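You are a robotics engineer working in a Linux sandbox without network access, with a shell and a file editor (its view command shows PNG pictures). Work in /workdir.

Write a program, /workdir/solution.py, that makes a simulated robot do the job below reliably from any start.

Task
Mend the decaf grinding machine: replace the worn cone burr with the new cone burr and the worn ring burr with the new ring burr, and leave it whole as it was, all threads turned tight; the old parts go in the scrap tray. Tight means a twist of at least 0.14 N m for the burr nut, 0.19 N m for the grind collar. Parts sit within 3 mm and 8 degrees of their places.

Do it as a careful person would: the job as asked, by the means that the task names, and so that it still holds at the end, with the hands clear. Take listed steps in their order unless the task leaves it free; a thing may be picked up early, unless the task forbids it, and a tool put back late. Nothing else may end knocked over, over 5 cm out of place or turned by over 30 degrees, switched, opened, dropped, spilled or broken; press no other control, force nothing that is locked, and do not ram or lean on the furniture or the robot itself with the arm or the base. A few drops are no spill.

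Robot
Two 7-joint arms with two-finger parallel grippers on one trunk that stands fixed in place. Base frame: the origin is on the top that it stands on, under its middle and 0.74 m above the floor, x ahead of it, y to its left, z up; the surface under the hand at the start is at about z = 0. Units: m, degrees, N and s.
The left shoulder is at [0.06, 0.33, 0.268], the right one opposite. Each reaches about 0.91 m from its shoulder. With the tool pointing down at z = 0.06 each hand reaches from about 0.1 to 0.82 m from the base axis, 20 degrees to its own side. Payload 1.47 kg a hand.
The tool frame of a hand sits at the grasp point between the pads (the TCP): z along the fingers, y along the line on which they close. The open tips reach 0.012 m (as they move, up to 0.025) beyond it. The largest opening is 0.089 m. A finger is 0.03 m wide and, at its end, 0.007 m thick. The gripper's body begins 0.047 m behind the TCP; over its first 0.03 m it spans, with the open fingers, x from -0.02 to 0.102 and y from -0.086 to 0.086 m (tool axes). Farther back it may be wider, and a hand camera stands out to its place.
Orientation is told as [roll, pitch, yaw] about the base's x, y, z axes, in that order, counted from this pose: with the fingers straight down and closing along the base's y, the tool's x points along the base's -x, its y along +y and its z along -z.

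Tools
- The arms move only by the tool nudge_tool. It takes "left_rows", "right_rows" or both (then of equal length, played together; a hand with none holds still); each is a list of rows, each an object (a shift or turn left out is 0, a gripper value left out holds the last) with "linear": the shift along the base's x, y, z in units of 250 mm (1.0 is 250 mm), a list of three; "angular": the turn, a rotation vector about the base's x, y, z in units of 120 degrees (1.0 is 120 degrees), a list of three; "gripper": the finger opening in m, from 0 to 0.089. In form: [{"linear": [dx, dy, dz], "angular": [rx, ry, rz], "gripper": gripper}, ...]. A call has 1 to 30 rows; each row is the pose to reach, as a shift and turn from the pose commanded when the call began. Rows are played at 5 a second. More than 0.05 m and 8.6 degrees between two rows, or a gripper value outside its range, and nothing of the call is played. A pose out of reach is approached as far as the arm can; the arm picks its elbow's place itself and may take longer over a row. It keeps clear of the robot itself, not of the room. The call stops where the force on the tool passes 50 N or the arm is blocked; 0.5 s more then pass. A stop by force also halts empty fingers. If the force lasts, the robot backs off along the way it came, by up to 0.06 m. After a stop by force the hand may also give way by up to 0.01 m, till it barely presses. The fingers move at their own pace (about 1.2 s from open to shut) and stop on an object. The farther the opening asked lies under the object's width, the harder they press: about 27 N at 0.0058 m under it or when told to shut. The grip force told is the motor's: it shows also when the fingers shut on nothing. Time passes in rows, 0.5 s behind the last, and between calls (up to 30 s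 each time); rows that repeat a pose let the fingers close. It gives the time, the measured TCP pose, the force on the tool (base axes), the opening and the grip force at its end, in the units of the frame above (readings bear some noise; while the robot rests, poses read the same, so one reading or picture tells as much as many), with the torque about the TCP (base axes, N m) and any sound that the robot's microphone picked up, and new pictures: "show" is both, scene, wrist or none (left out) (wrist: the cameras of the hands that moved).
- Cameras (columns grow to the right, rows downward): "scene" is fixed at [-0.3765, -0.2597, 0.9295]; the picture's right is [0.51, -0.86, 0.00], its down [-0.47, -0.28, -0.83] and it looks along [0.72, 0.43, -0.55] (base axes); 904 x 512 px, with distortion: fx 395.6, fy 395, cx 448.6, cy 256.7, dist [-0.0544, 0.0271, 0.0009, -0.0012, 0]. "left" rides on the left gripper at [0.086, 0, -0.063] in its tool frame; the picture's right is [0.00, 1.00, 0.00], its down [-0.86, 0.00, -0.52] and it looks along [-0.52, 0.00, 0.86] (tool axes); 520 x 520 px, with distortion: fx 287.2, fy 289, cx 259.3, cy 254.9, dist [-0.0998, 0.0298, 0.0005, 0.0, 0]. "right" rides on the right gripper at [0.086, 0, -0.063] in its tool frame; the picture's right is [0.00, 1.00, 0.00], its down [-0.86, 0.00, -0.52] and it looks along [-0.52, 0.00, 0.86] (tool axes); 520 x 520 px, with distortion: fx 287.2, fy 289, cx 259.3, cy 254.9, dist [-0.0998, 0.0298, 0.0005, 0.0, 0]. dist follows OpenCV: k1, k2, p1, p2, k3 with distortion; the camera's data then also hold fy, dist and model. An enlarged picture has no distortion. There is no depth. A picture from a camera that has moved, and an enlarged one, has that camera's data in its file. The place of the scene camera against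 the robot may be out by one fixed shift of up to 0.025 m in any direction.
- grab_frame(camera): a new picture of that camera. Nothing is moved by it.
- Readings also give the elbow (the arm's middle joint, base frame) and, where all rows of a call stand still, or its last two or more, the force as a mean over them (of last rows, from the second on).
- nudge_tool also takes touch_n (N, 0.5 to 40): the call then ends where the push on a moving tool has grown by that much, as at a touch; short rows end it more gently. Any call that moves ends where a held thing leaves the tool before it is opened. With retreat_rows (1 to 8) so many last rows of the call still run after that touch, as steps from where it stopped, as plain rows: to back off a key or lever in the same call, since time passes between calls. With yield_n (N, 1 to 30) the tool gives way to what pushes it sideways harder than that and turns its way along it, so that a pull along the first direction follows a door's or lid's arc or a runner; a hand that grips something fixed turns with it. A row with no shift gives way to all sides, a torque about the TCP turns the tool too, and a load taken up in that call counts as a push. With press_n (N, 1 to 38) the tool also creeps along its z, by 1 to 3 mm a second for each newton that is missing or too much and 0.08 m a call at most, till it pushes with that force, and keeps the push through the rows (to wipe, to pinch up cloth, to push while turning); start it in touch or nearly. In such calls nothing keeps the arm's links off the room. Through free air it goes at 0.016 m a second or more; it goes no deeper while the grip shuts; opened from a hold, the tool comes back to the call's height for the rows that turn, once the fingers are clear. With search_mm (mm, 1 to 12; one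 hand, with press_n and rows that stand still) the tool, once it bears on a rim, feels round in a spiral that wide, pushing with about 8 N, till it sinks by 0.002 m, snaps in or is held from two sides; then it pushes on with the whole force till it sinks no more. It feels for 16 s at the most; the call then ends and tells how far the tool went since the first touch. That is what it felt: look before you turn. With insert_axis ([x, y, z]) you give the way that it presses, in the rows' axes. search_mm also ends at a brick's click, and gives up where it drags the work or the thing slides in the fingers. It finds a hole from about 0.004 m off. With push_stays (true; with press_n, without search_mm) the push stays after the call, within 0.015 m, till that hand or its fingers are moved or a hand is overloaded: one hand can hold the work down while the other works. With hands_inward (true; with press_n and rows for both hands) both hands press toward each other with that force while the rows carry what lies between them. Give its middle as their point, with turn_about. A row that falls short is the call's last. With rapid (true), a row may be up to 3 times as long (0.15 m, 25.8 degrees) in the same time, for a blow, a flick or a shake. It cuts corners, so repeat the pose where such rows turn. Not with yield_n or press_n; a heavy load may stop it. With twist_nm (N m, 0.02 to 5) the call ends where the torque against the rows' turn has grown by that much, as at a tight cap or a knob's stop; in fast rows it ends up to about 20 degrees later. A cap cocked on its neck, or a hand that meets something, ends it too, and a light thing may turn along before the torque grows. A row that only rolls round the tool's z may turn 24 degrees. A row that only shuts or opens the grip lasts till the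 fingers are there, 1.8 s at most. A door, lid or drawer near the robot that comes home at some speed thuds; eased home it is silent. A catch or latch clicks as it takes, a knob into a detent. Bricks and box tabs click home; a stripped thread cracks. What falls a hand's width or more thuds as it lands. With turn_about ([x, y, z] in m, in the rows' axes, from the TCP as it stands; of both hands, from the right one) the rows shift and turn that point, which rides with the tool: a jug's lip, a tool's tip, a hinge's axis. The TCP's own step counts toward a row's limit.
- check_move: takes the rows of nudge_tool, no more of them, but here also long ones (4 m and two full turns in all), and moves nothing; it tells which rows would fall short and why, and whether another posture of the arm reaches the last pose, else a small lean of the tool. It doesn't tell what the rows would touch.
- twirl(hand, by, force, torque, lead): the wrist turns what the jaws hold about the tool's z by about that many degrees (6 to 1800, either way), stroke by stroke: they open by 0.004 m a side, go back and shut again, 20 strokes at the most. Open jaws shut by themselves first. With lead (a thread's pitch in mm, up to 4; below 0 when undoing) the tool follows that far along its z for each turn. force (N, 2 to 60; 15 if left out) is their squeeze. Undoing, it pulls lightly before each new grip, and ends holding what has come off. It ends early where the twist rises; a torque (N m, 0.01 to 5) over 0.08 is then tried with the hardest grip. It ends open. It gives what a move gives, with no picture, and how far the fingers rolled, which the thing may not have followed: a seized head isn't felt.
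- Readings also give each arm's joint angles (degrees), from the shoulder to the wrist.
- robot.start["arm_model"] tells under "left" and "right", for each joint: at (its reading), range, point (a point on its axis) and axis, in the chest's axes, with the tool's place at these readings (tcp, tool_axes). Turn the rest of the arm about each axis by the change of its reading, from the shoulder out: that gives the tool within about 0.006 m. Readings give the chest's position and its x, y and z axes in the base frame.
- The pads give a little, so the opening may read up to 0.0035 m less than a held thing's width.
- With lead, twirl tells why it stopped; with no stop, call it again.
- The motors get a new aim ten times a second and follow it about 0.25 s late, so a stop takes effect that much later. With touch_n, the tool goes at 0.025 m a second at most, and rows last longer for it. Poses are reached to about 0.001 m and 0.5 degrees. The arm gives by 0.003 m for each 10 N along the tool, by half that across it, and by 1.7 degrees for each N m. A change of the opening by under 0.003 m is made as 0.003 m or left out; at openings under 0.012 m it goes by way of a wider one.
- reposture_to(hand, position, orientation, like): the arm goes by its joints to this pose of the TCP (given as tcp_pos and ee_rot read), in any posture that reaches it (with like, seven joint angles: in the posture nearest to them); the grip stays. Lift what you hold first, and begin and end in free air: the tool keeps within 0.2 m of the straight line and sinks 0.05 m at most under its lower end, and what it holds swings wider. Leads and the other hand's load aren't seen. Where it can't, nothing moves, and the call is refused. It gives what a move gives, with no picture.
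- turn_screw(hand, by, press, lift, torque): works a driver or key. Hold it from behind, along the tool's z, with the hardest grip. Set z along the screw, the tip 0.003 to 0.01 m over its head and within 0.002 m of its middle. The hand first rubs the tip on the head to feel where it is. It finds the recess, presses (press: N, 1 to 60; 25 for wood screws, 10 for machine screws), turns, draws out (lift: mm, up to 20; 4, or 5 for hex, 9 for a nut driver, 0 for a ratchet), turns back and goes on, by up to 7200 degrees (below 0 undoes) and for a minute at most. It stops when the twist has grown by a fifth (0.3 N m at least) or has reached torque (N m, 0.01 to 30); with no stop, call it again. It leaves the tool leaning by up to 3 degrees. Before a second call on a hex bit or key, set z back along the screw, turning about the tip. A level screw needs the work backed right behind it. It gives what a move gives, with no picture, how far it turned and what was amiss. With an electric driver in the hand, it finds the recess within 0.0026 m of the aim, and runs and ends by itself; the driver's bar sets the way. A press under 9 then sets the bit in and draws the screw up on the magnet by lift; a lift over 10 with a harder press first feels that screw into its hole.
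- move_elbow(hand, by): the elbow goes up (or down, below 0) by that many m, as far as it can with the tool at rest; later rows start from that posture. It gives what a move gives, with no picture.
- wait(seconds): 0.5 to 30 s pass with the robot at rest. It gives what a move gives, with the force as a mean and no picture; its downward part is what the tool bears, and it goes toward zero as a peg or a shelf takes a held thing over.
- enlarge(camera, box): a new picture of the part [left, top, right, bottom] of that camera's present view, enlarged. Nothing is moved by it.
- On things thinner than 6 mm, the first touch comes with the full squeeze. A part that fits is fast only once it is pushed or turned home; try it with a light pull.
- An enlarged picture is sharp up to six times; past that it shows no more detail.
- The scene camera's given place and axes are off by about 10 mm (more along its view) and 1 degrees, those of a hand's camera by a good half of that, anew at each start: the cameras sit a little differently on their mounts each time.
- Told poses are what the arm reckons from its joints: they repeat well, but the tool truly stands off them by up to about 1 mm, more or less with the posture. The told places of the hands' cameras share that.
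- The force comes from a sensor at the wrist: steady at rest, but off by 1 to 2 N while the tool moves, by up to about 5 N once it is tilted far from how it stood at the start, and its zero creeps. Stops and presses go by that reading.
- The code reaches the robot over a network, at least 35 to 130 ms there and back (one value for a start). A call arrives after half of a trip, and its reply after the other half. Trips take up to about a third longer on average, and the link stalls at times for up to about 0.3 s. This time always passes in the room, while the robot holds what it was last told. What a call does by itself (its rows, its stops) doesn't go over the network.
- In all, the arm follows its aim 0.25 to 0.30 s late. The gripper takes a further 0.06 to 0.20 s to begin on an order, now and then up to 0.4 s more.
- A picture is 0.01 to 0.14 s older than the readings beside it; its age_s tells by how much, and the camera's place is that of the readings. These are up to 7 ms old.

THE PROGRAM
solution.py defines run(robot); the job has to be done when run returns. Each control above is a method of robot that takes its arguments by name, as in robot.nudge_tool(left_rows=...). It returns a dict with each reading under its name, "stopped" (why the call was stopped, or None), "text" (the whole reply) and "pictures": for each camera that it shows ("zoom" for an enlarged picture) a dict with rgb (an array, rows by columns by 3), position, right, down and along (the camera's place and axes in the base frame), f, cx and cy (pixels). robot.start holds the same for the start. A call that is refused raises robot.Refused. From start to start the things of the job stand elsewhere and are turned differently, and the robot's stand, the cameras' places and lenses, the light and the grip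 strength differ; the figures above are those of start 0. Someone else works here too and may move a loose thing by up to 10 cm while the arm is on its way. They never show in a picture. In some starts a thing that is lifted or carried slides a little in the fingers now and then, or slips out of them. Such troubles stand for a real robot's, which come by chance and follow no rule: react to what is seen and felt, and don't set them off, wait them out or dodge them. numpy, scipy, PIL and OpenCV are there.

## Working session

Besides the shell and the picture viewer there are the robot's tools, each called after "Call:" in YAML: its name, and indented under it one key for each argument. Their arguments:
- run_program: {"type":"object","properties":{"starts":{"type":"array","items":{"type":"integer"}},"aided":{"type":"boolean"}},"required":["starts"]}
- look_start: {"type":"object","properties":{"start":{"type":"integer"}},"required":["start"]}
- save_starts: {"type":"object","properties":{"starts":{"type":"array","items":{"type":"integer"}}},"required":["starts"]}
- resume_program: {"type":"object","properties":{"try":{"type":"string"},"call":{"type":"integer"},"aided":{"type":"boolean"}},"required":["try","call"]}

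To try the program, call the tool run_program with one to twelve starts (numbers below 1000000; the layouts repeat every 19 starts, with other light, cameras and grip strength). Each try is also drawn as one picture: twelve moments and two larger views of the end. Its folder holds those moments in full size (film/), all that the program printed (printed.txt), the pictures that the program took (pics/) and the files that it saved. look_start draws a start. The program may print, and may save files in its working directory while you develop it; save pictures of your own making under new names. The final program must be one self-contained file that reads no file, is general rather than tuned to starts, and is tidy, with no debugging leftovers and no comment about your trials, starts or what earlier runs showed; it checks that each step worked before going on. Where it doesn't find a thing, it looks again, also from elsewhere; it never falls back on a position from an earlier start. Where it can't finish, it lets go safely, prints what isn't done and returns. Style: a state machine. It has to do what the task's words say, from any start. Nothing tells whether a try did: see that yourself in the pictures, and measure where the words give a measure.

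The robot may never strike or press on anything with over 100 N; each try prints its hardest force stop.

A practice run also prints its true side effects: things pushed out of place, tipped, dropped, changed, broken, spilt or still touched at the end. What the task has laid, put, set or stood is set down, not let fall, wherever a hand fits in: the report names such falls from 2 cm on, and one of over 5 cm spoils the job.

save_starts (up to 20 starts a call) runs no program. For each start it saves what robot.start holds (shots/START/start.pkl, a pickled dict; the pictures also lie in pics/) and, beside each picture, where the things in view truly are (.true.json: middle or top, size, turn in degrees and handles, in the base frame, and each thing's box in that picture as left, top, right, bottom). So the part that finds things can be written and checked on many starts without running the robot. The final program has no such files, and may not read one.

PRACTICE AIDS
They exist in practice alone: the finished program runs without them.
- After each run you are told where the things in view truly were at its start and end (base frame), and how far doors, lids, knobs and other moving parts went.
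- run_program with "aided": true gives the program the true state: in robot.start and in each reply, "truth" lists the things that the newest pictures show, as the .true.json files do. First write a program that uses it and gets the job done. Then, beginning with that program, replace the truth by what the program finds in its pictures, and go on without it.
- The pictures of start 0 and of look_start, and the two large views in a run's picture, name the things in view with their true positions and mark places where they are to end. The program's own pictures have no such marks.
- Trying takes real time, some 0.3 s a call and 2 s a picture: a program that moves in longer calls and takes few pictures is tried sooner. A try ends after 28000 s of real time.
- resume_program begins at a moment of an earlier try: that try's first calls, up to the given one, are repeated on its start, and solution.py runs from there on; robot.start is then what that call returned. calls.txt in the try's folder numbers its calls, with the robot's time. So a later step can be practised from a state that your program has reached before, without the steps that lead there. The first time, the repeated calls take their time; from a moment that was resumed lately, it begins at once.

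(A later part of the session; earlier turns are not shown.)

```bash
cd /workdir && wc -l src/*.py && cat src/a_parts.py
```

```text
  224 src/a_parts.py
  306 src/b_vision.py
  215 src/c_arm.py
  785 src/d_job.py
 1530 total
"""Mend the decaf grinder: put in the new cone burr and ring burr, and scrap the worn ones.

A state machine moves one part at a time, between the machine, the table and the trays. All places
are measured with the hand cameras, looking straight down, and every step is checked by sight or
by feel before the next one begins. Lengths are in m, angles in degrees.
"""
from collections import Counter
from contextlib import suppress
from dataclasses import dataclass

import cv2
import numpy as np
from scipy.optimize import least_squares
from scipy.spatial.transform import Rotation

# ------------------------------------------------------------------------------ robot and parts

SHOULDER = {'left': np.array([0.06, 0.33]), 'right': np.array([0.06, -0.33])}
SIDE, OTHER = {'left': 1, 'right': -1}, {'left': 'right', 'right': 'left'}
CAMERA_OUT, CAMERA_UP = 0.086, 0.063    # the hand camera's place, from the TCP
TRAVEL_Z = 0.25                         # TCP height at which a held part clears the open machine
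TRAY_SIZE, TRAY_FLOOR = (0.11, 0.15), 0.006
SWING = 140                             # how far the wrist rolls to either side of its middle
REST_JOINTS = [-43, -38, 0, 116, 0, 102, -43]   # of an arm that stands by, its elbow straight up
LEANS = (-10, 10, -20, 20, -30, 35)     # of the hand, about the line on which the fingers close
MEETING = np.array([0.31, 0.0, 0.36])   # where a part is passed from hand to hand, in free air
SHAFT_TOP, SEAT_RIM = (0.00305, 0.174), (0.0272, 0.150)     # circles of the bare machine: radius, z
# The machine's plate, body, head, catch cup and burr seat: middle ahead of its axis, width, length and top.
MACHINE = ((0.022, 0.112, 0.164, 0.014), (-0.011, 0.102, 0.092, 0.14), (0.04, 0.078, 0.086, 0.14),
           (0.066, 0.056, 0.056, 0.07), (0.0, 0.064, 0.064, 0.18))


class Failure(Exception):
    """The job can't go on."""


class Hindered(Exception):
    """A move was stopped that should have been free."""


class Dropped(Exception):
    """The part is no longer in the fingers."""


@dataclass
class Grip:
    """How the hand stands to a part. The TCP is counted from the level under the part's middle."""
    kind: str               # 'square': upright and on its axis; 'foot': its top left free for the other hand; 'rough'
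    yaw: float
    up: float
    ahead: float = 0.0      # toward the camera's side of the hand
    lean: float = 0.0

    def point(self, xy, foot):
        return at(xy + self.ahead * hand_axes(self.yaw)[0], foot + self.up)

    def resembles(self, other):
        return abs(self.yaw - other.yaw) < 25 and self.lean == other.lean and abs(self.ahead - other.ahead) < 0.002


@dataclass
class Part:
    name: str
    height: float           # from its foot to its top
    width: float            # between the pads
    radius: float           # of its widest place
    hold: float             # height of the TCP over its foot when it is gripped
    seat: float             # height of its foot when it is home in the machine
    entry: float            # height of its foot where it is stopped if it is off the axis
    rims: tuple             # circles seen from above, as (radius, height over its foot)
    tint: tuple             # its redness and blueness, counted from the table's green
    probe: float            # finger opening at which the tips land on its top
    under: tuple = ()       # circles seen when it stands on its head, as (radius, height over the table)
    outline: tuple = ()     # seen when it has toppled, as (half width, place along it from its foot)
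    toppled: str = 'lying'  # its pose then
    waist: float = 0.0      # height over its foot at which the two hands meet when it is turned over
    pitch: float = 0.0      # of its thread, for one turn
    start: float = 0.0      # height of its foot at the start of the thread
    tight: float = 0.0      # N m
    place: str = 'machine'  # or 'loose', 'hand', 'scrap'
    xy: np.ndarray = None   # where it was last seen outside the machine
    foot: float = None      # height of its foot now, or of what it lies on
    pose: str = 'upright'   # or 'inverted', 'lying', 'unknown'
    heading: np.ndarray = None      # where its top points when it has toppled

    def __post_init__(self):
        self.foot = self.seat if self.place == 'machine' else TRAY_FLOOR

    @property
    def opening(self):
        return 2 * self.radius + 0.012

    @property
    def top(self):
        size = self.height if self.pose in ('upright', 'inverted') else max(self.height, 2 * self.radius)
        return self.foot + size

    def pattern(self, foot, pose='upright'):
        """The circles that it shows from above when it stands on that level, as (radius, z)."""
        return [(radius, foot + height) for radius, height in (self.rims if pose == 'upright' else self.under)]

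    def grips(self, yaw):
        """The ways to grip it outside the machine, with the hand at that yaw."""
        up = self.hold if self.pose == 'upright' else self.leaning_grip(0)[0]
        grips = [Grip('rough', yaw, up, shift) for shift in (-0.008, 0.008)]
        grips += [Grip('rough', yaw, *self.leaning_grip(lean), lean) for lean in LEANS]
        grips.append(Grip('square' if self.pose == 'upright' else 'rough', yaw, up))
        along = 1.0 if self.heading is None else -self.heading @ hand_axes(yaw)[0]
        if self.pose == 'inverted' and abs(along) > 0.99:
            grips.append(Grip('foot', yaw, self.height - self.waist + 0.001 + tip_reach(2 * self.radius)))
        if self.pose == 'lying' and along > 0.99:
            grips.append(Grip('foot', yaw, up, self.height / 2 - self.waist + 0.016))
        return grips

    def leaning_grip(self, lean):
        """The TCP's place, up and ahead. A small part is taken near the pads' lowest corner, just over the table."""
        high = self.radius if self.pose == 'lying' else 0.66 * self.height
        sin, cos = np.sin(np.radians(abs(lean))), np.cos(np.radians(lean))
        from_edge = min(0.015, (high - 0.003) / (sin + cos))
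        from_tip = min(0.01, (high - 0.003 - from_edge * sin) / cos)
        on_pad = [np.sign(lean) * (from_edge - 0.015), 0, tip_reach(2 * self.radius) - from_tip]
        ahead, _, down = tool_axes(0, lean) @ on_pad
        return high - down, ahead


def make_parts():
    """All parts. The open hopper and its lid count on their own only after a fall has parted them."""
    grey, rust, brass, wood, smoke = (0.16, 0.11), (0.52, -0.42), (0.36, -0.74), (0.45, -0.11), (0.2, -0.03)
    hopper = dict(width=0.060, radius=0.030, hold=0.039, seat=0.167, entry=0.179)
    ring = dict(height=0.022, width=0.048, radius=0.024, hold=0.035, seat=0.140, entry=0.150, probe=0.036,
                rims=((0.0237, 0.022), (0.0186, 0.021)), under=((0.0237, 0.022), (0.0174, 0.022)),
                outline=((0.024, 0.0), (0.024, 0.022)), waist=0.011)
    cone = dict(height=0.024, width=0.020, radius=0.0155, hold=0.0415, seat=0.140, entry=0.174, probe=0.013,
                rims=((0.0102, 0.024), (0.0047, 0.024)), under=((0.015, 0.024), (0.0047, 0.024)),
                outline=((0.0155, 0.0), (0.0102, 0.015), (0.0102, 0.024)), waist=0.012)
    parts = [
        Part('hopper', **hopper, height=0.079, rims=((0.0301, 0.064), (0.0074, 0.079)), tint=wood, probe=0.0),
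        Part('open hopper', **hopper, height=0.060, rims=((0.0298, 0.060), (0.019, 0.012)), tint=smoke, probe=0.052,
             under=((0.019, 0.060), (0.030, 0.048)),
             outline=((0.019, 0.0), (0.019, 0.011), (0.030, 0.012), (0.030, 0.060)), waist=0.034),
        Part('hopper lid', height=0.026, width=0.015, radius=0.030, hold=0.039, seat=0.220, entry=0.227,
             rims=((0.0301, 0.011), (0.0074, 0.026)), tint=wood, probe=0.0, under=((0.0301, 0.019), (0.027, 0.026)),
             outline=tuple((0.030 * x, 0.013 + 0.0265 * y) for x, y in circle(24)[np.arange(-6, 7)]),
             toppled='inverted', waist=0.014),
        Part('grind collar', height=0.036, width=0.057, radius=0.0315, hold=0.0395, seat=0.143, entry=0.156,
             rims=((0.0205, 0.036), (0.028, 0.036)), tint=grey, probe=0.044,
             under=((0.0283, 0.036), (0.0313, 0.036), (0.0238, 0.036)),
             outline=((0.0315, 0.0), (0.0315, 0.015), (0.0285, 0.016), (0.0285, 0.036)), waist=0.017,
             pitch=0.002, start=0.1495, tight=0.19),
        Part('burr nut', height=0.015, width=0.020, radius=0.0105, hold=0.027, seat=0.164, entry=0.1746,
             rims=((0.0071, 0.015), (0.0104, 0.010)), tint=brass, probe=0.0, under=((0.0099, 0.015), (0.0051, 0.015)),
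             outline=((0.0105, 0.0), (0.0105, 0.0115), (0.0071, 0.015)), waist=0.006,
             pitch=0.00125, start=0.1716, tight=0.14),
        Part('worn ring burr', **ring, tint=rust), Part('new ring burr', **ring, tint=grey, place='loose'),
        Part('worn cone burr', **cone, tint=rust), Part('new cone burr', **cone, tint=grey, place='loose')]
    return {part.name: part for part in parts}


# The steps in their order: the part, the hand that moves it, and where it goes.
STEPS = (('hopper', 'right', 'loose'), ('grind collar', 'right', 'loose'),
         ('worn ring burr', 'right', 'scrap'), ('burr nut', 'right', 'loose'),
         ('worn cone burr', 'right', 'scrap'), ('new cone burr', 'left', 'machine'),
         ('burr nut', 'right', 'machine'), ('new ring burr', 'left', 'machine'),
         ('grind collar', 'right', 'machine'), ('hopper', 'right', 'machine'))
GOALS = {'loose': 'take the {} off', 'scrap': 'put the {} in the scrap tray', 'machine': 'fit the {}'}


def at(xy, z):
    """One place or many, at the height z."""
    xy = np.asarray(xy, float)[..., :2]
    return np.concatenate([xy, np.full(xy.shape[:-1] + (1,), z)], -1)


def distance(a, b):
    return float(np.hypot(a[0] - b[0], a[1] - b[1]))


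def bearing(direction):
    return np.degrees(np.arctan2(direction[..., 1], direction[..., 0]))


def wrap(angle):
    return (angle + 180) % 360 - 180


def hand_axes(yaw):
    """Rows: the level directions toward the camera's side of the hand, and of the closing line."""
    c, s = np.cos(np.radians(yaw)), np.sin(np.radians(yaw))
    return np.array([[-c, -s], [-s, c]])


def tool_axes(yaw, lean, roll=0.0):
    """Columns: the tool's x, y and z. A lean above 0 lifts the camera's side of the hand."""
    return Rotation.from_euler('xyz', [roll, lean, yaw], degrees=True).as_matrix() * [-1, 1, -1]


def tip_reach(opening):
    """How far the finger tips stand beyond the TCP."""
    return np.interp(opening, [0.02, 0.035, 0.048, 0.06, 0.075, 0.089],
                     [0.025, 0.0242, 0.0232, 0.021, 0.0172, 0.0122])


def circle(count):
    angles = np.linspace(0, 2 * np.pi, count, endpoint=False)
    return np.stack([np.cos(angles), np.sin(angles)], -1)


def hand_points(opening, yaw, lean):
    """Points on the fingers, the hand's body and the wrist, counted from the TCP."""
    tip = tip_reach(opening - 0.02)
    fingers = [(x, side * (opening / 2 + out), z) for side in (-1, 1)
               for out, z, count in ((0.0, tip, 7), (0.008, tip, 7), (0.016, 0.0, 3), (0.03, -0.025, 3))
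               for x in np.linspace(-0.015, 0.015, count)]
    body = [(x, y, -0.047) for x in np.linspace(-0.025, 0.105, 5) for y in np.linspace(-0.086, 0.086, 6)]
    back = [(x, y, -0.1) for x in (-0.04, 0.105) for y in np.linspace(-0.06, 0.06, 4)]
    wrist = [(*(radius * spoke), z) for radius, z in ((0.05, -0.16), (0.09, -0.25)) for spoke in circle(8)]
    return np.array(fingers + body + back + wrist) @ tool_axes(yaw, lean).T


def grid(centre, half, cell):
    steps = np.arange(-round(half / cell), round(half / cell) + 1) * cell
    return np.stack(np.meshgrid(centre[0] + steps, centre[1] + steps, indexing='ij'), -1)
```

```bash
cd /workdir && cat src/b_vision.py
```

```text
# ------------------------------------------------------------------------------ pictures

class View:
    """A hand camera's picture, with the camera's place corrected for how it sits on its mount."""

    def __init__(self, picture, mount, white=(0.0, 0.0)):
        self.picture, self.white = picture, np.asarray(white)
        axes = np.array([picture['right'], picture['down'], picture['along']], float).T
        self.position = np.array(picture['position']) + axes @ mount[:3]
        self.axes = axes @ Rotation.from_rotvec(mount[3:]).as_matrix()
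        self.focal = np.array([picture['f'], picture.get('fy', picture['f'])])
        self.middle = np.array([picture['cx'], picture['cy']])
        self.lens = picture.get('dist', (0.0, 0.0))

    def project(self, points):
        local = (np.asarray(points) - self.position) @ self.axes
        ray = local[..., :2] / np.maximum(local[..., 2:], 1e-3)
        r2 = np.minimum((ray ** 2).sum(-1, keepdims=True), 3.0)
        return self.middle + self.focal * ray * (1 + self.lens[0] * r2 + self.lens[1] * r2 ** 2)

    def pixels(self, xy, z):
        return self.project(at(xy, z))

    def ground(self, pixels, z):
        """Where the rays through these pixels of an enlarged picture meet the level z."""
        rays = np.c_[(pixels - self.middle) / self.focal, np.ones(len(pixels))] @ self.axes.T
        return self.position[:2] + rays[:, :2] * (z - self.position[2]) / rays[:, 2:]

    def covers(self, xy, z):
        size = self.picture['rgb'].shape[1::-1]
        pixels = self.pixels(xy, z)
        return ((pixels > 1) & (pixels < np.array(size) - 2)).all(-1)

    def colours(self, pixels):
        pixels = pixels.astype('f4')
        return cv2.remap(self.picture['rgb'].astype('f4'), pixels[..., 0], pixels[..., 1],
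                         cv2.INTER_LINEAR, borderMode=cv2.BORDER_REPLICATE)

    def sample(self, xy, z):
        """The colours at a grid of points on the level z."""
        return self.colours(self.pixels(xy, z))

    def tint(self, xy, z):
        """Redness and blueness at a grid of points, counted from the table's green."""
        level = np.log(cv2.GaussianBlur(self.sample(xy, z), (0, 0), 0.8) + 4)
        return level[..., 0] - level[..., 1] - self.white[0], level[..., 2] - level[..., 1] - self.white[1]

    def tint_share(self, part, points, z):
        """For each point of a grid, how much of a square of the part's size round it has the part's tint."""
        red, blue = self.tint(points, z)
        mask = (np.hypot(red - part.tint[0], blue - part.tint[1]) < 0.12) & self.covers(points, z)
        size = 2 * round(part.radius / (points[1, 0, 0] - points[0, 0, 0])) + 1
        return cv2.blur(mask.astype('f4'), (size, size), borderType=cv2.BORDER_CONSTANT)


def table_tint(view):
    """The commonest tint close in front of the robot. That is the table's, whatever cast the camera has."""
    points = grid((0.2, 0.0), 0.5, 0.004)
    near = view.covers(points, 0.0) & (np.abs(points[..., 0] - 0.2) < 0.18)
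    tints = np.stack(view.tint(points, 0.0), -1)[near][::11]
    alike = np.linalg.norm(tints[:, None] - tints, axis=-1) < 0.06
    return np.median(tints[alike[alike.sum(1).argmax()]], axis=0)


def is_table(red, blue):
    return np.hypot(red, blue) < 0.08


def is_red(red, blue):
    return (red > 0.75) & (blue > -0.25)


def is_blue(red, blue):
    return (red < 0.06) & (blue - red > 0.3)


def is_brown(red, blue):
    return (red > 0.3) & (red < 0.8) & (blue < 0.08) & (blue > -0.45)


def rim_scores(view, radius, z, points):
    """For each point of a grid, the share of the circle round it that runs along an edge."""
    cell = points[1, 0, 0] - points[0, 0, 0]
    image = cv2.GaussianBlur(view.sample(points, z), (0, 0), 1.0)
    gx, gy = cv2.Sobel(image, -1, 0, 1) / 8, cv2.Sobel(image, -1, 1, 0) / 8
    energy = (gx ** 2 + gy ** 2).sum(-1) + (6000 * cell) ** 2
    reach = int(radius / cell) + 3
    i, j = np.mgrid[-reach:reach + 1, -reach:reach + 1]
    weight = np.exp(-0.5 * ((np.hypot(i, j) - radius / cell) / 0.8) ** 2)
    kernel = weight / weight.sum() * np.exp(2j * np.arctan2(j, i))
    return sum(cv2.filter2D(field.sum(-1) / energy, -1, part.astype('f4'), borderType=cv2.BORDER_CONSTANT)
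               for field, part in ((gx ** 2 - gy ** 2, kernel.real), (2 * gx * gy, kernel.imag)))


@dataclass
class Rim:
    xy: np.ndarray
    z: float
    radius: float
    quality: float          # share of the circle on which an edge was found
    pixels: np.ndarray
    score: float = 0.0      # how well the whole pattern fitted that it belongs to


def fit_rim(view, radius, z, xy, band):
    """Fits a level circle to the edges that lie within about `band` of a first guess."""
    spokes = circle(120)
    offsets = np.arange(-0.002, 0.002, 0.00004)
    for width in (band, 0.75 * band, 0.0003):
        profiles = view.sample(xy + spokes[:, None] * (radius + offsets)[:, None], z)
        profiles = cv2.GaussianBlur(profiles, (0, 0), sigmaX=2.5, sigmaY=0.3)
        slope = np.linalg.norm(np.gradient(profiles, axis=1), axis=-1)
        peaks = (slope >= np.roll(slope, 1, 1)) & (slope >= np.roll(slope, -1, 1))
        nearest = (np.sqrt(slope) * peaks * np.exp(-0.5 * (offsets / width) ** 2)).argmax(1)
        edges = xy + spokes * (radius + offsets[nearest])[:, None]
        fit = least_squares(lambda p: (np.linalg.norm(edges - p[:2], axis=1) - p[2]) * 1000, [*xy, radius],
                            loss='cauchy', f_scale=0.1, x_scale=1e-3)
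        xy, radius = fit.x[:2], fit.x[2]
    good = np.abs(fit.fun) < 0.15
    return Rim(xy, z, radius, good.mean(), view.pixels(edges[good], z))


def within(points, near, reach, avoid):
    """Which points lie within reach of a place, but outside the discs in avoid, each given as (xy, radius)."""
    inside = np.linalg.norm(points - near, axis=-1) <= reach
    for xy, radius in avoid:
        inside &= np.linalg.norm(points - xy, axis=-1) > radius
    return inside


def find_rim(view, patterns, near, reach, avoid=(), least=0.45, band=0.0004):
    """Looks within reach of a place for the best of some patterns, and fits its first circle.

    A pattern is a set of level circles on one axis, each as (radius, z). Gives None where none scores enough.
    """
    points = grid(near, reach + np.max(patterns, axis=(0, 1))[0] + 0.003, 0.0005 if reach > 0.015 else 0.00025)
    inside = within(points, near, reach, avoid)
    scores = np.array([np.mean([rim_scores(view, radius, z, points) for radius, z in pattern], axis=0) * inside
                       for pattern in patterns])
    k, i, j = np.unravel_index(scores.argmax(), scores.shape)
    if scores.max() <= least:
        return None
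    rim = fit_rim(view, *patterns[k][0], points[i, j], band)
    rim.score = scores.max()
    return rim


def find_outline(part, mask, points, allowed):
    """Fits the part's outline, standing on an end or lying, to a mask over a grid of points.

    Gives its middle and the heading of its top (None if it stands), or None where nothing fits.
    """
    cell = points[1, 0, 0] - points[0, 0, 0]
    offsets = grid((0, 0), np.hypot(part.radius, part.height / 2) + 0.004, cell)
    radii, heights = np.transpose(part.outline)
    out = np.linalg.norm(offsets, axis=-1)
    shapes = [(None, out < part.radius, out > 0.75 * part.radius)]
    for heading in circle(72):
        wide = np.interp(offsets @ heading + part.height / 2, heights, radii, left=0, right=0)
        shapes.append((heading, np.abs(offsets @ [-heading[1], heading[0]]) < wide, True))
    best, found = 0.4, None
    for heading, inside, solid in shapes:
        around = ~inside & (cv2.distanceTransform((~inside).astype('u1'), cv2.DIST_L2, 5) * cell < 0.003)
        kernel = (inside & solid) / (inside & solid).sum() - around / around.sum()
        scores = cv2.filter2D(mask.astype('f4'), -1, kernel.astype('f4')) * allowed
        if scores.max() > best:
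            best, found = scores.max(), (points[np.unravel_index(scores.argmax(), scores.shape)], heading)
    return found


def blobs(mask, points):
    """The points of each connected patch of a mask over a grid."""
    count, labels = cv2.connectedComponents(mask.astype('u1'))
    return [points[labels == k] for k in range(1, count)]


def find_lid(view, z):
    """The middle of the round brown lid in a wide picture, or None."""
    cell = 0.002
    points = grid(view.position, 0.36, cell)
    found = []
    for blob in blobs(is_brown(*view.tint(points, z)) & view.covers(points, z), points):
        xy, radius = blob.mean(0), cell * np.sqrt(len(blob) / np.pi)
        roundness = (np.linalg.norm(blob - xy, axis=1) < radius).mean()
        if 0.025 < radius < 0.037 and roundness > 0.88:
            found.append((roundness, xy))
    return max(found, key=lambda item: item[0])[1] if found else None


@dataclass
class Box:
    xy: np.ndarray
    along: np.ndarray       # direction of its length
    width: float
    length: float
    top: float

    def inside(self, xy):
        """How far points lie inside its outline."""
        offset = np.asarray(xy) - self.xy
        return np.minimum(self.width / 2 - np.abs(offset @ [-self.along[1], self.along[0]]),
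                          self.length / 2 - np.abs(offset @ self.along))


def find_tray(view, is_colour, z):
    """The tray of that colour, with its rim at the level z, or None."""
    cell = 0.002
    points = grid(view.position, 0.4, cell)
    for blob in blobs(is_colour(*view.tint(points, z)) & view.covers(points, z), points):
        if len(blob) * cell ** 2 < 0.55 * np.prod(TRAY_SIZE):
            continue
        corners = cv2.boxPoints(cv2.minAreaRect((blob * 1000).astype('f4'))) / 1000
        sides = sorted((corners[1] - corners[0], corners[2] - corners[1]), key=np.linalg.norm)
        if np.allclose(np.linalg.norm(sides, axis=1), TRAY_SIZE, rtol=0.1, atol=0):
            return Box(corners.mean(0), sides[1] / np.linalg.norm(sides[1]), *TRAY_SIZE, z + 0.002)
    return None


def solve_mount(sightings, z, radius):
    """The camera's shift and turn on its mount that brings all sightings of one level circle together.

    Gives them with the circle's middle, and by how much each sighting misses it.
    """
    def misses(p):
        return [np.linalg.norm(View(picture, p[:6]).ground(rim.pixels, z) - p[6:8], axis=1) - p[8]
                for picture, rim in sightings]

    def residuals(p):
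        return np.r_[np.concatenate(misses(p)) * 1000, p[:3] / 0.01, p[3:6] / 0.015, (p[8] - radius) / 0.0001]

    guess = np.r_[np.zeros(6), np.mean([rim.xy for _, rim in sightings], axis=0), radius]
    p = least_squares(residuals, guess, x_scale=1e-3).x
    return p[:6], p[6:8], [float(np.sqrt(np.mean(miss ** 2))) for miss in misses(p)]


class TableMap:
    """Where the table has been seen bare, and where the machine and the trays stand. All else counts as tall."""

    CELL, TALL = 0.004, 0.18
    POINTS = np.stack(np.meshgrid(np.arange(-0.12, 0.64, CELL), np.arange(-0.8, 0.8, CELL), indexing='ij'), -1)

    def __init__(self):
        self.bare = np.zeros(self.POINTS.shape[:2], bool)
        self.machine, self.trays = [], {}
        self.front = None       # how far ahead the table goes
        self.distances = None   # to what is tall, below 0 within it

    def add(self, view, renew=None):
        """Takes in a wide picture. What it shows within the disc `renew` replaces what was known."""
        covered = view.covers(self.POINTS, 0.0)
        seen = is_table(*view.tint(self.POINTS, 0.0)) & covered
        if renew:
            self.bare &= ~covered | (np.linalg.norm(self.POINTS - renew[0], axis=-1) > renew[1])
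        self.bare |= cv2.morphologyEx(seen.astype('u1'), cv2.MORPH_OPEN, np.ones((3, 3))) > 0
        found = {name: find_tray(view, is_colour, z)
                 for name, is_colour, z in (('scrap', is_red, 0.024), ('spares', is_blue, 0.014))}
        found = {name: tray for name, tray in found.items() if tray}
        self.trays.update(found)
        self.update()
        return found

    def place_machine(self, axis):
        """Turns the machine about its axis until its plate fills the gap in the bare table."""
        near = np.linalg.norm(self.POINTS - axis, axis=-1) < 0.14

        def boxes(heading):
            return [Box(axis + ahead * heading, heading, *sizes) for ahead, *sizes in MACHINE]

        def misfit(machine):
            inside = machine[0].inside(self.POINTS[near])
            return self.bare[near][inside > 0].sum() - self.bare[near][(inside < 0) & (inside > -0.015)].sum()

        self.machine = min(map(boxes, circle(240)), key=misfit)
        self.update()

    def update(self):
        known = [box.inside(self.POINTS) > -0.02 for box in [*self.trays.values(), *self.machine[:1]]]
        low = cv2.morphologyEx(np.any([self.bare] + known, axis=0).astype('u1'), cv2.MORPH_CLOSE, np.ones((3, 3)))
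        labels = cv2.connectedComponents(low)[1]
        table = labels == np.bincount(labels[low > 0], minlength=1).argmax()
        low = np.pad(table.astype('u1'), 1)
        inside, outside = (cv2.distanceTransform(mask, cv2.DIST_L2, 5) for mask in (low, 1 - low))
        self.distances = (inside - outside)[1:-1, 1:-1] * self.CELL
        self.front = self.POINTS[(table & self.bare).sum(1) > 40, 0, 0].max(initial=0.0)

    def clearance(self, points, parts):
        """How far points in space stay from what stands on the table, and from the counter beyond it."""
        xy, z = points[..., :2], points[..., 2]
        index = np.clip(np.rint((xy - self.POINTS[0, 0]) / self.CELL).astype(int), 0, np.array(self.bare.shape) - 1)
        things = [(self.distances[index[..., 0], index[..., 1]], self.TALL)]
        things += [(-box.inside(xy), box.top) for box in self.machine]
        things += [(np.abs(tray.inside(xy) - 0.002) - 0.002, tray.top) for tray in self.trays.values()]
        things += [(np.linalg.norm(xy - part.xy, axis=-1) - part.radius, part.top) for part in parts]
        gaps = [np.maximum(beside, z - top) for beside, top in things]
        return np.min(gaps + [self.front + 0.05 - xy[..., 0]], axis=0)

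    def strange(self, view, points, z, parts):
        """Where a picture shows something at the level z although only the table or a tray should be there."""
        tint = view.tint(points, z)
        mask = view.covers(points, z) & ~(is_table(*tint) | is_blue(*tint) | is_red(*tint))
        rays = at(points[mask], z)
        shares = np.linspace(-z, self.TALL - z, 13)[:, None, None] / (view.position[2] - z)
        mask[mask] = self.clearance(rays + shares * (view.position - rays), parts).min(0) > 0
        return mask
```

```bash
cd /workdir && cat src/c_arm.py
```

```text
# ------------------------------------------------------------------------------ arms

class Arm:
    """One arm with its hand and camera. It keeps count of the pose that was last commanded."""

    def __init__(self, robot, side):
        self.robot, self.side = robot, side
        self.mount, self.white, self.lens = np.zeros(6), None, None
        self.holding = False
        self.held_gap = self.lean = self.roll = 0.0
        self.reading = robot.start
        self.sync()

    def read(self, name):
        return np.array(self.reading[f'{self.side}_{name}'], float)

    @property
    def position(self):
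        return self.read('tcp_pos')

    @property
    def gap(self):
        return float(self.read('finger_gap'))

    @property
    def force(self):
        return self.read('ft_force')

    @property
    def yaw(self):
        return self.angles[2]

    @property
    def twisted(self):
        """Whether the elbow has wandered round to the side, where the arm reaches less."""
        return abs(self.read('joint angles')[2]) > 60

    def middle_yaw(self, xy):
        """The yaw at which the last joint stands in the middle of its range, the camera facing outward."""
        return bearing(np.asarray(xy)[..., :2] - SHOULDER[self.side]) + 180 * SIDE[self.side]

    def reach_margin(self, xy, z, yaw=None):
        """How far a place lies inside the space in which the hand works well, fingers down."""
        own, other = (np.linalg.norm(xy - SHOULDER[self.side] * [1, k], axis=-1) for k in (1, -1))
        margins = [own - 0.2, other - 0.2, np.sqrt(0.7 ** 2 - z ** 2) - own, xy[..., 0] - 0.08]
        return np.min(margins if yaw is None else margins + [self.camera_margin(xy, yaw)], axis=0)

    @staticmethod
    def camera_margin(xy, yaw):
        """How well the camera's side of the hand keeps off both shoulders."""
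        camera = xy + 0.1 * hand_axes(yaw)[0]
        return np.min([np.linalg.norm(camera - shoulder, axis=-1) for shoulder in SHOULDER.values()], axis=0) - 0.15

    def swing(self, xy):
        """The least and the greatest yaw between which the hand can roll at a place."""
        limits = []
        for step in (-10, 10):
            yaw = middle = self.middle_yaw(xy)
            while abs(yaw - middle) < SWING - 5 and self.camera_margin(xy, yaw + step) > 0:
                yaw += step
            limits.append(yaw)
        return limits

    def sync(self):
        """Takes the measured pose as the commanded one, with the yaw counted on through full turns."""
        self.aim, self.angles = self.position, self.read('ee_rot')
        guess = self.middle_yaw(self.aim) + SIDE[self.side] * self.read('joint angles')[6]
        self.angles[2] += 360 * round((guess - self.angles[2]) / 360)

    def call(self, name, **arguments):
        self.reading = getattr(self.robot, name)(**arguments)
        if self.holding and (self.gap < self.held_gap - 0.007 or 'left the tool' in (self.reading['stopped'] or '')):
            self.holding = False
            self.sync()
            raise Dropped
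        return self.reading['stopped']

    def rows(self, poses):
        """Poses (x, y, z, roll, pitch, yaw) as rows that count from the commanded pose."""
        turns = (Rotation.from_euler('xyz', poses[:, 3:], degrees=True)
                 * Rotation.from_euler('xyz', self.angles, degrees=True).inv()).as_rotvec(degrees=True)
        for pose, turn in zip(poses, turns):
            if abs(pose[5] - self.yaw - turn[2]) > 180:
                turn *= 1 - 360 / np.linalg.norm(turn)
        return [{'linear': list((pose[:3] - self.aim) / 0.25), 'angular': list(turn / 120)}
                for pose, turn in zip(poses, turns)]

    def reaches(self, target, yaw, lean, over):
        """Whether the hand can cross to a place at the height `over`, lean there and come down to it."""
        begin, end = np.r_[at(self.aim, over), 0, 0, self.yaw], np.r_[at(target, over), 0, 0, yaw]
        poses = np.r_[np.linspace(begin, end, 5), [np.r_[at(target, over), 0, lean, yaw], np.r_[target, 0, lean, yaw]]]
        poses[:, 5] = np.clip(poses[:, 5], self.yaw - 300, self.yaw + 300)
        return 'every row is in reach' in self.robot.check_move(**{f'{self.side}_rows': self.rows(poses)})['text']

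    def play(self, poses, grip=None, **options):
        """Goes through poses. Gives why it stopped short, or None."""
        while len(poses):
            count = min(30, int(np.sum(np.abs(poses[:, 5] - self.yaw) < 300)))
            batch, poses = poses[:count], poses[count:]
            rows = [row if grip is None else {**row, 'gripper': grip} for row in self.rows(batch)]
            stopped = self.call('nudge_tool', **{f'{self.side}_rows': rows}, **options)
            self.aim, self.angles = batch[-1, :3].copy(), batch[-1, 3:].copy()
            if not stopped and 'out of reach' in self.reading['text']:
                stopped = 'out of reach'
            if stopped:
                self.sync()
                return stopped
        return None

    def move(self, position, yaw=None, grip=None, step=0.04, turn=8.0, rest=0, **options):
        """Goes along a straight line, gently downward or with a part, and rests there for some rows."""
        begin = np.r_[self.aim, self.angles]
        end = np.r_[position, self.roll, self.lean, self.yaw if yaw is None else yaw]
        step = min(step, 0.025) if self.holding or end[2] < min(begin[2], 0.22) else step
        count = int(max(1, np.ceil(np.linalg.norm((end - begin)[:3]) / step),
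                        np.ceil(np.linalg.norm((end - begin)[3:]) / turn)))
        shares = np.r_[0.3, np.ones(count), 0.3] if self.holding and count > 1 else np.ones(count)
        shares = np.r_[np.cumsum(shares) / shares.sum(), np.ones(rest)]
        return self.play(begin + np.outer(shares, end - begin), grip, **options)

    def go(self, position, yaw=None, **options):
        """A move through free air, which nothing may stop."""
        stopped = self.move(position, yaw, **options)
        if stopped:
            raise Hindered(f'the {self.side} hand was stopped on its way: {stopped}')

    def rise(self, z):
        if self.aim[2] < z - 0.003:
            self.go(at(self.aim, z))

    def set_lean(self, lean):
        if lean != self.lean or self.roll:
            self.lean, self.roll = lean, 0.0
            self.go(self.aim)

    def travel(self, target, yaw, over, lean=0):
        """Rises to the height `over`, crosses to a place with the fingers down, leans there and comes down."""
        self.rise(over)
        self.set_lean(0)
        self.go(at(target, max(target[2], over)), yaw)
        self.set_lean(lean)
        if target[2] < over:
            self.go(target)

    def stand_by(self, over):
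        """Goes to its place at the side of the table, and brings its elbow up again there."""
        self.travel(np.array([0.26, 0.52 * SIDE[self.side], 0.42]), 180 * SIDE[self.side], over)
        if self.twisted:
            with suppress(self.robot.Refused):
                self.call('reposture_to', hand=self.side, position=list(self.aim), orientation=[0, 0, 180],
                          like=REST_JOINTS)
                self.sync()

    def face_other(self, short, opening=None):
        """Points the fingers level at the other hand, with the TCP that far short of the meeting place."""
        aside = np.array([0, SIDE[self.side], 0])
        self.travel(MEETING + 0.2 * aside, 180 * SIDE[self.side], MEETING[2])
        self.roll = 90 * SIDE[self.side]
        self.go(MEETING + 0.1 * aside, grip=opening)
        self.go(MEETING + short * aside)

    def feel(self, z, push=3.0, step=0.001):
        """Goes straight up or down toward z until it meets something. Tells whether it did."""
        stopped = self.move(at(self.aim, z), step=step, touch_n=push)
        if stopped and 'as much as was asked' not in stopped:
            raise Hindered(f'the {self.side} hand was stopped: {stopped}')
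        return bool(stopped)

    def set_fingers(self, opening):
        self.play(np.array([np.r_[self.aim, self.angles]] * 2), opening)

    def shut(self):
        self.set_fingers(0.0)
        self.held_gap = self.gap

    def release(self, opening):
        self.holding = False
        self.set_fingers(opening)

    def is_fast(self):
        """Tries what the fingers hold with a light pull, and tells whether it stays down."""
        rest, force = at(self.aim, self.position[2]), self.force[2]
        for lift in (0.002, 0.0035, 0.005):
            self.go(rest + [0, 0, lift], rest=2)
            fast = self.position[2] - rest[2] < 0.001
            if not fast or self.force[2] < min(force, 0.0) - 3.5:
                break
        self.go(rest)
        return fast

    def look(self):
        """A wide picture. The first one also shows how this camera renders the table's green."""
        picture = self.robot.grab_frame(camera=self.side)['pictures'][self.side]
        if self.white is None:
            self.lens = {key: picture[key] for key in ('f', 'cx', 'cy', 'dist')}
            self.white = table_tint(View(picture, self.mount))
        return View(picture, self.mount, self.white)

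    def zoom(self, centre, radius):
        """An enlarged picture of a level disc."""
        axes = tool_axes(*self.read('ee_rot')[::-1])
        camera = dict(position=self.position + axes @ [CAMERA_OUT, 0, -CAMERA_UP], right=axes[:, 1],
                      down=axes @ [-0.856, 0, -0.517], along=axes @ [-0.517, 0, 0.856], **self.lens)
        pixels = View(camera, self.mount).pixels(centre[:2] + radius * circle(16), centre[2])
        half = np.clip(np.ptp(pixels, axis=0).max() / 2, 44, 259)
        middle = np.clip((pixels.min(0) + pixels.max(0)) / 2, half, 520 - half)
        box = [int(edge) for edge in np.r_[middle - half, middle + half]]
        return View(self.robot.enlarge(camera=self.side, box=box)['pictures']['zoom'], self.mount, self.white)

    def under_camera(self, xy, yaw, inward=0.012):
        """The TCP's place from which the camera looks straight down just beside xy."""
        correction = self.mount[:3] @ [[0, 1], [-0.856, 0], [-0.517, 0]]
        return xy - ([CAMERA_OUT - inward, 0] + correction) @ hand_axes(yaw)
```

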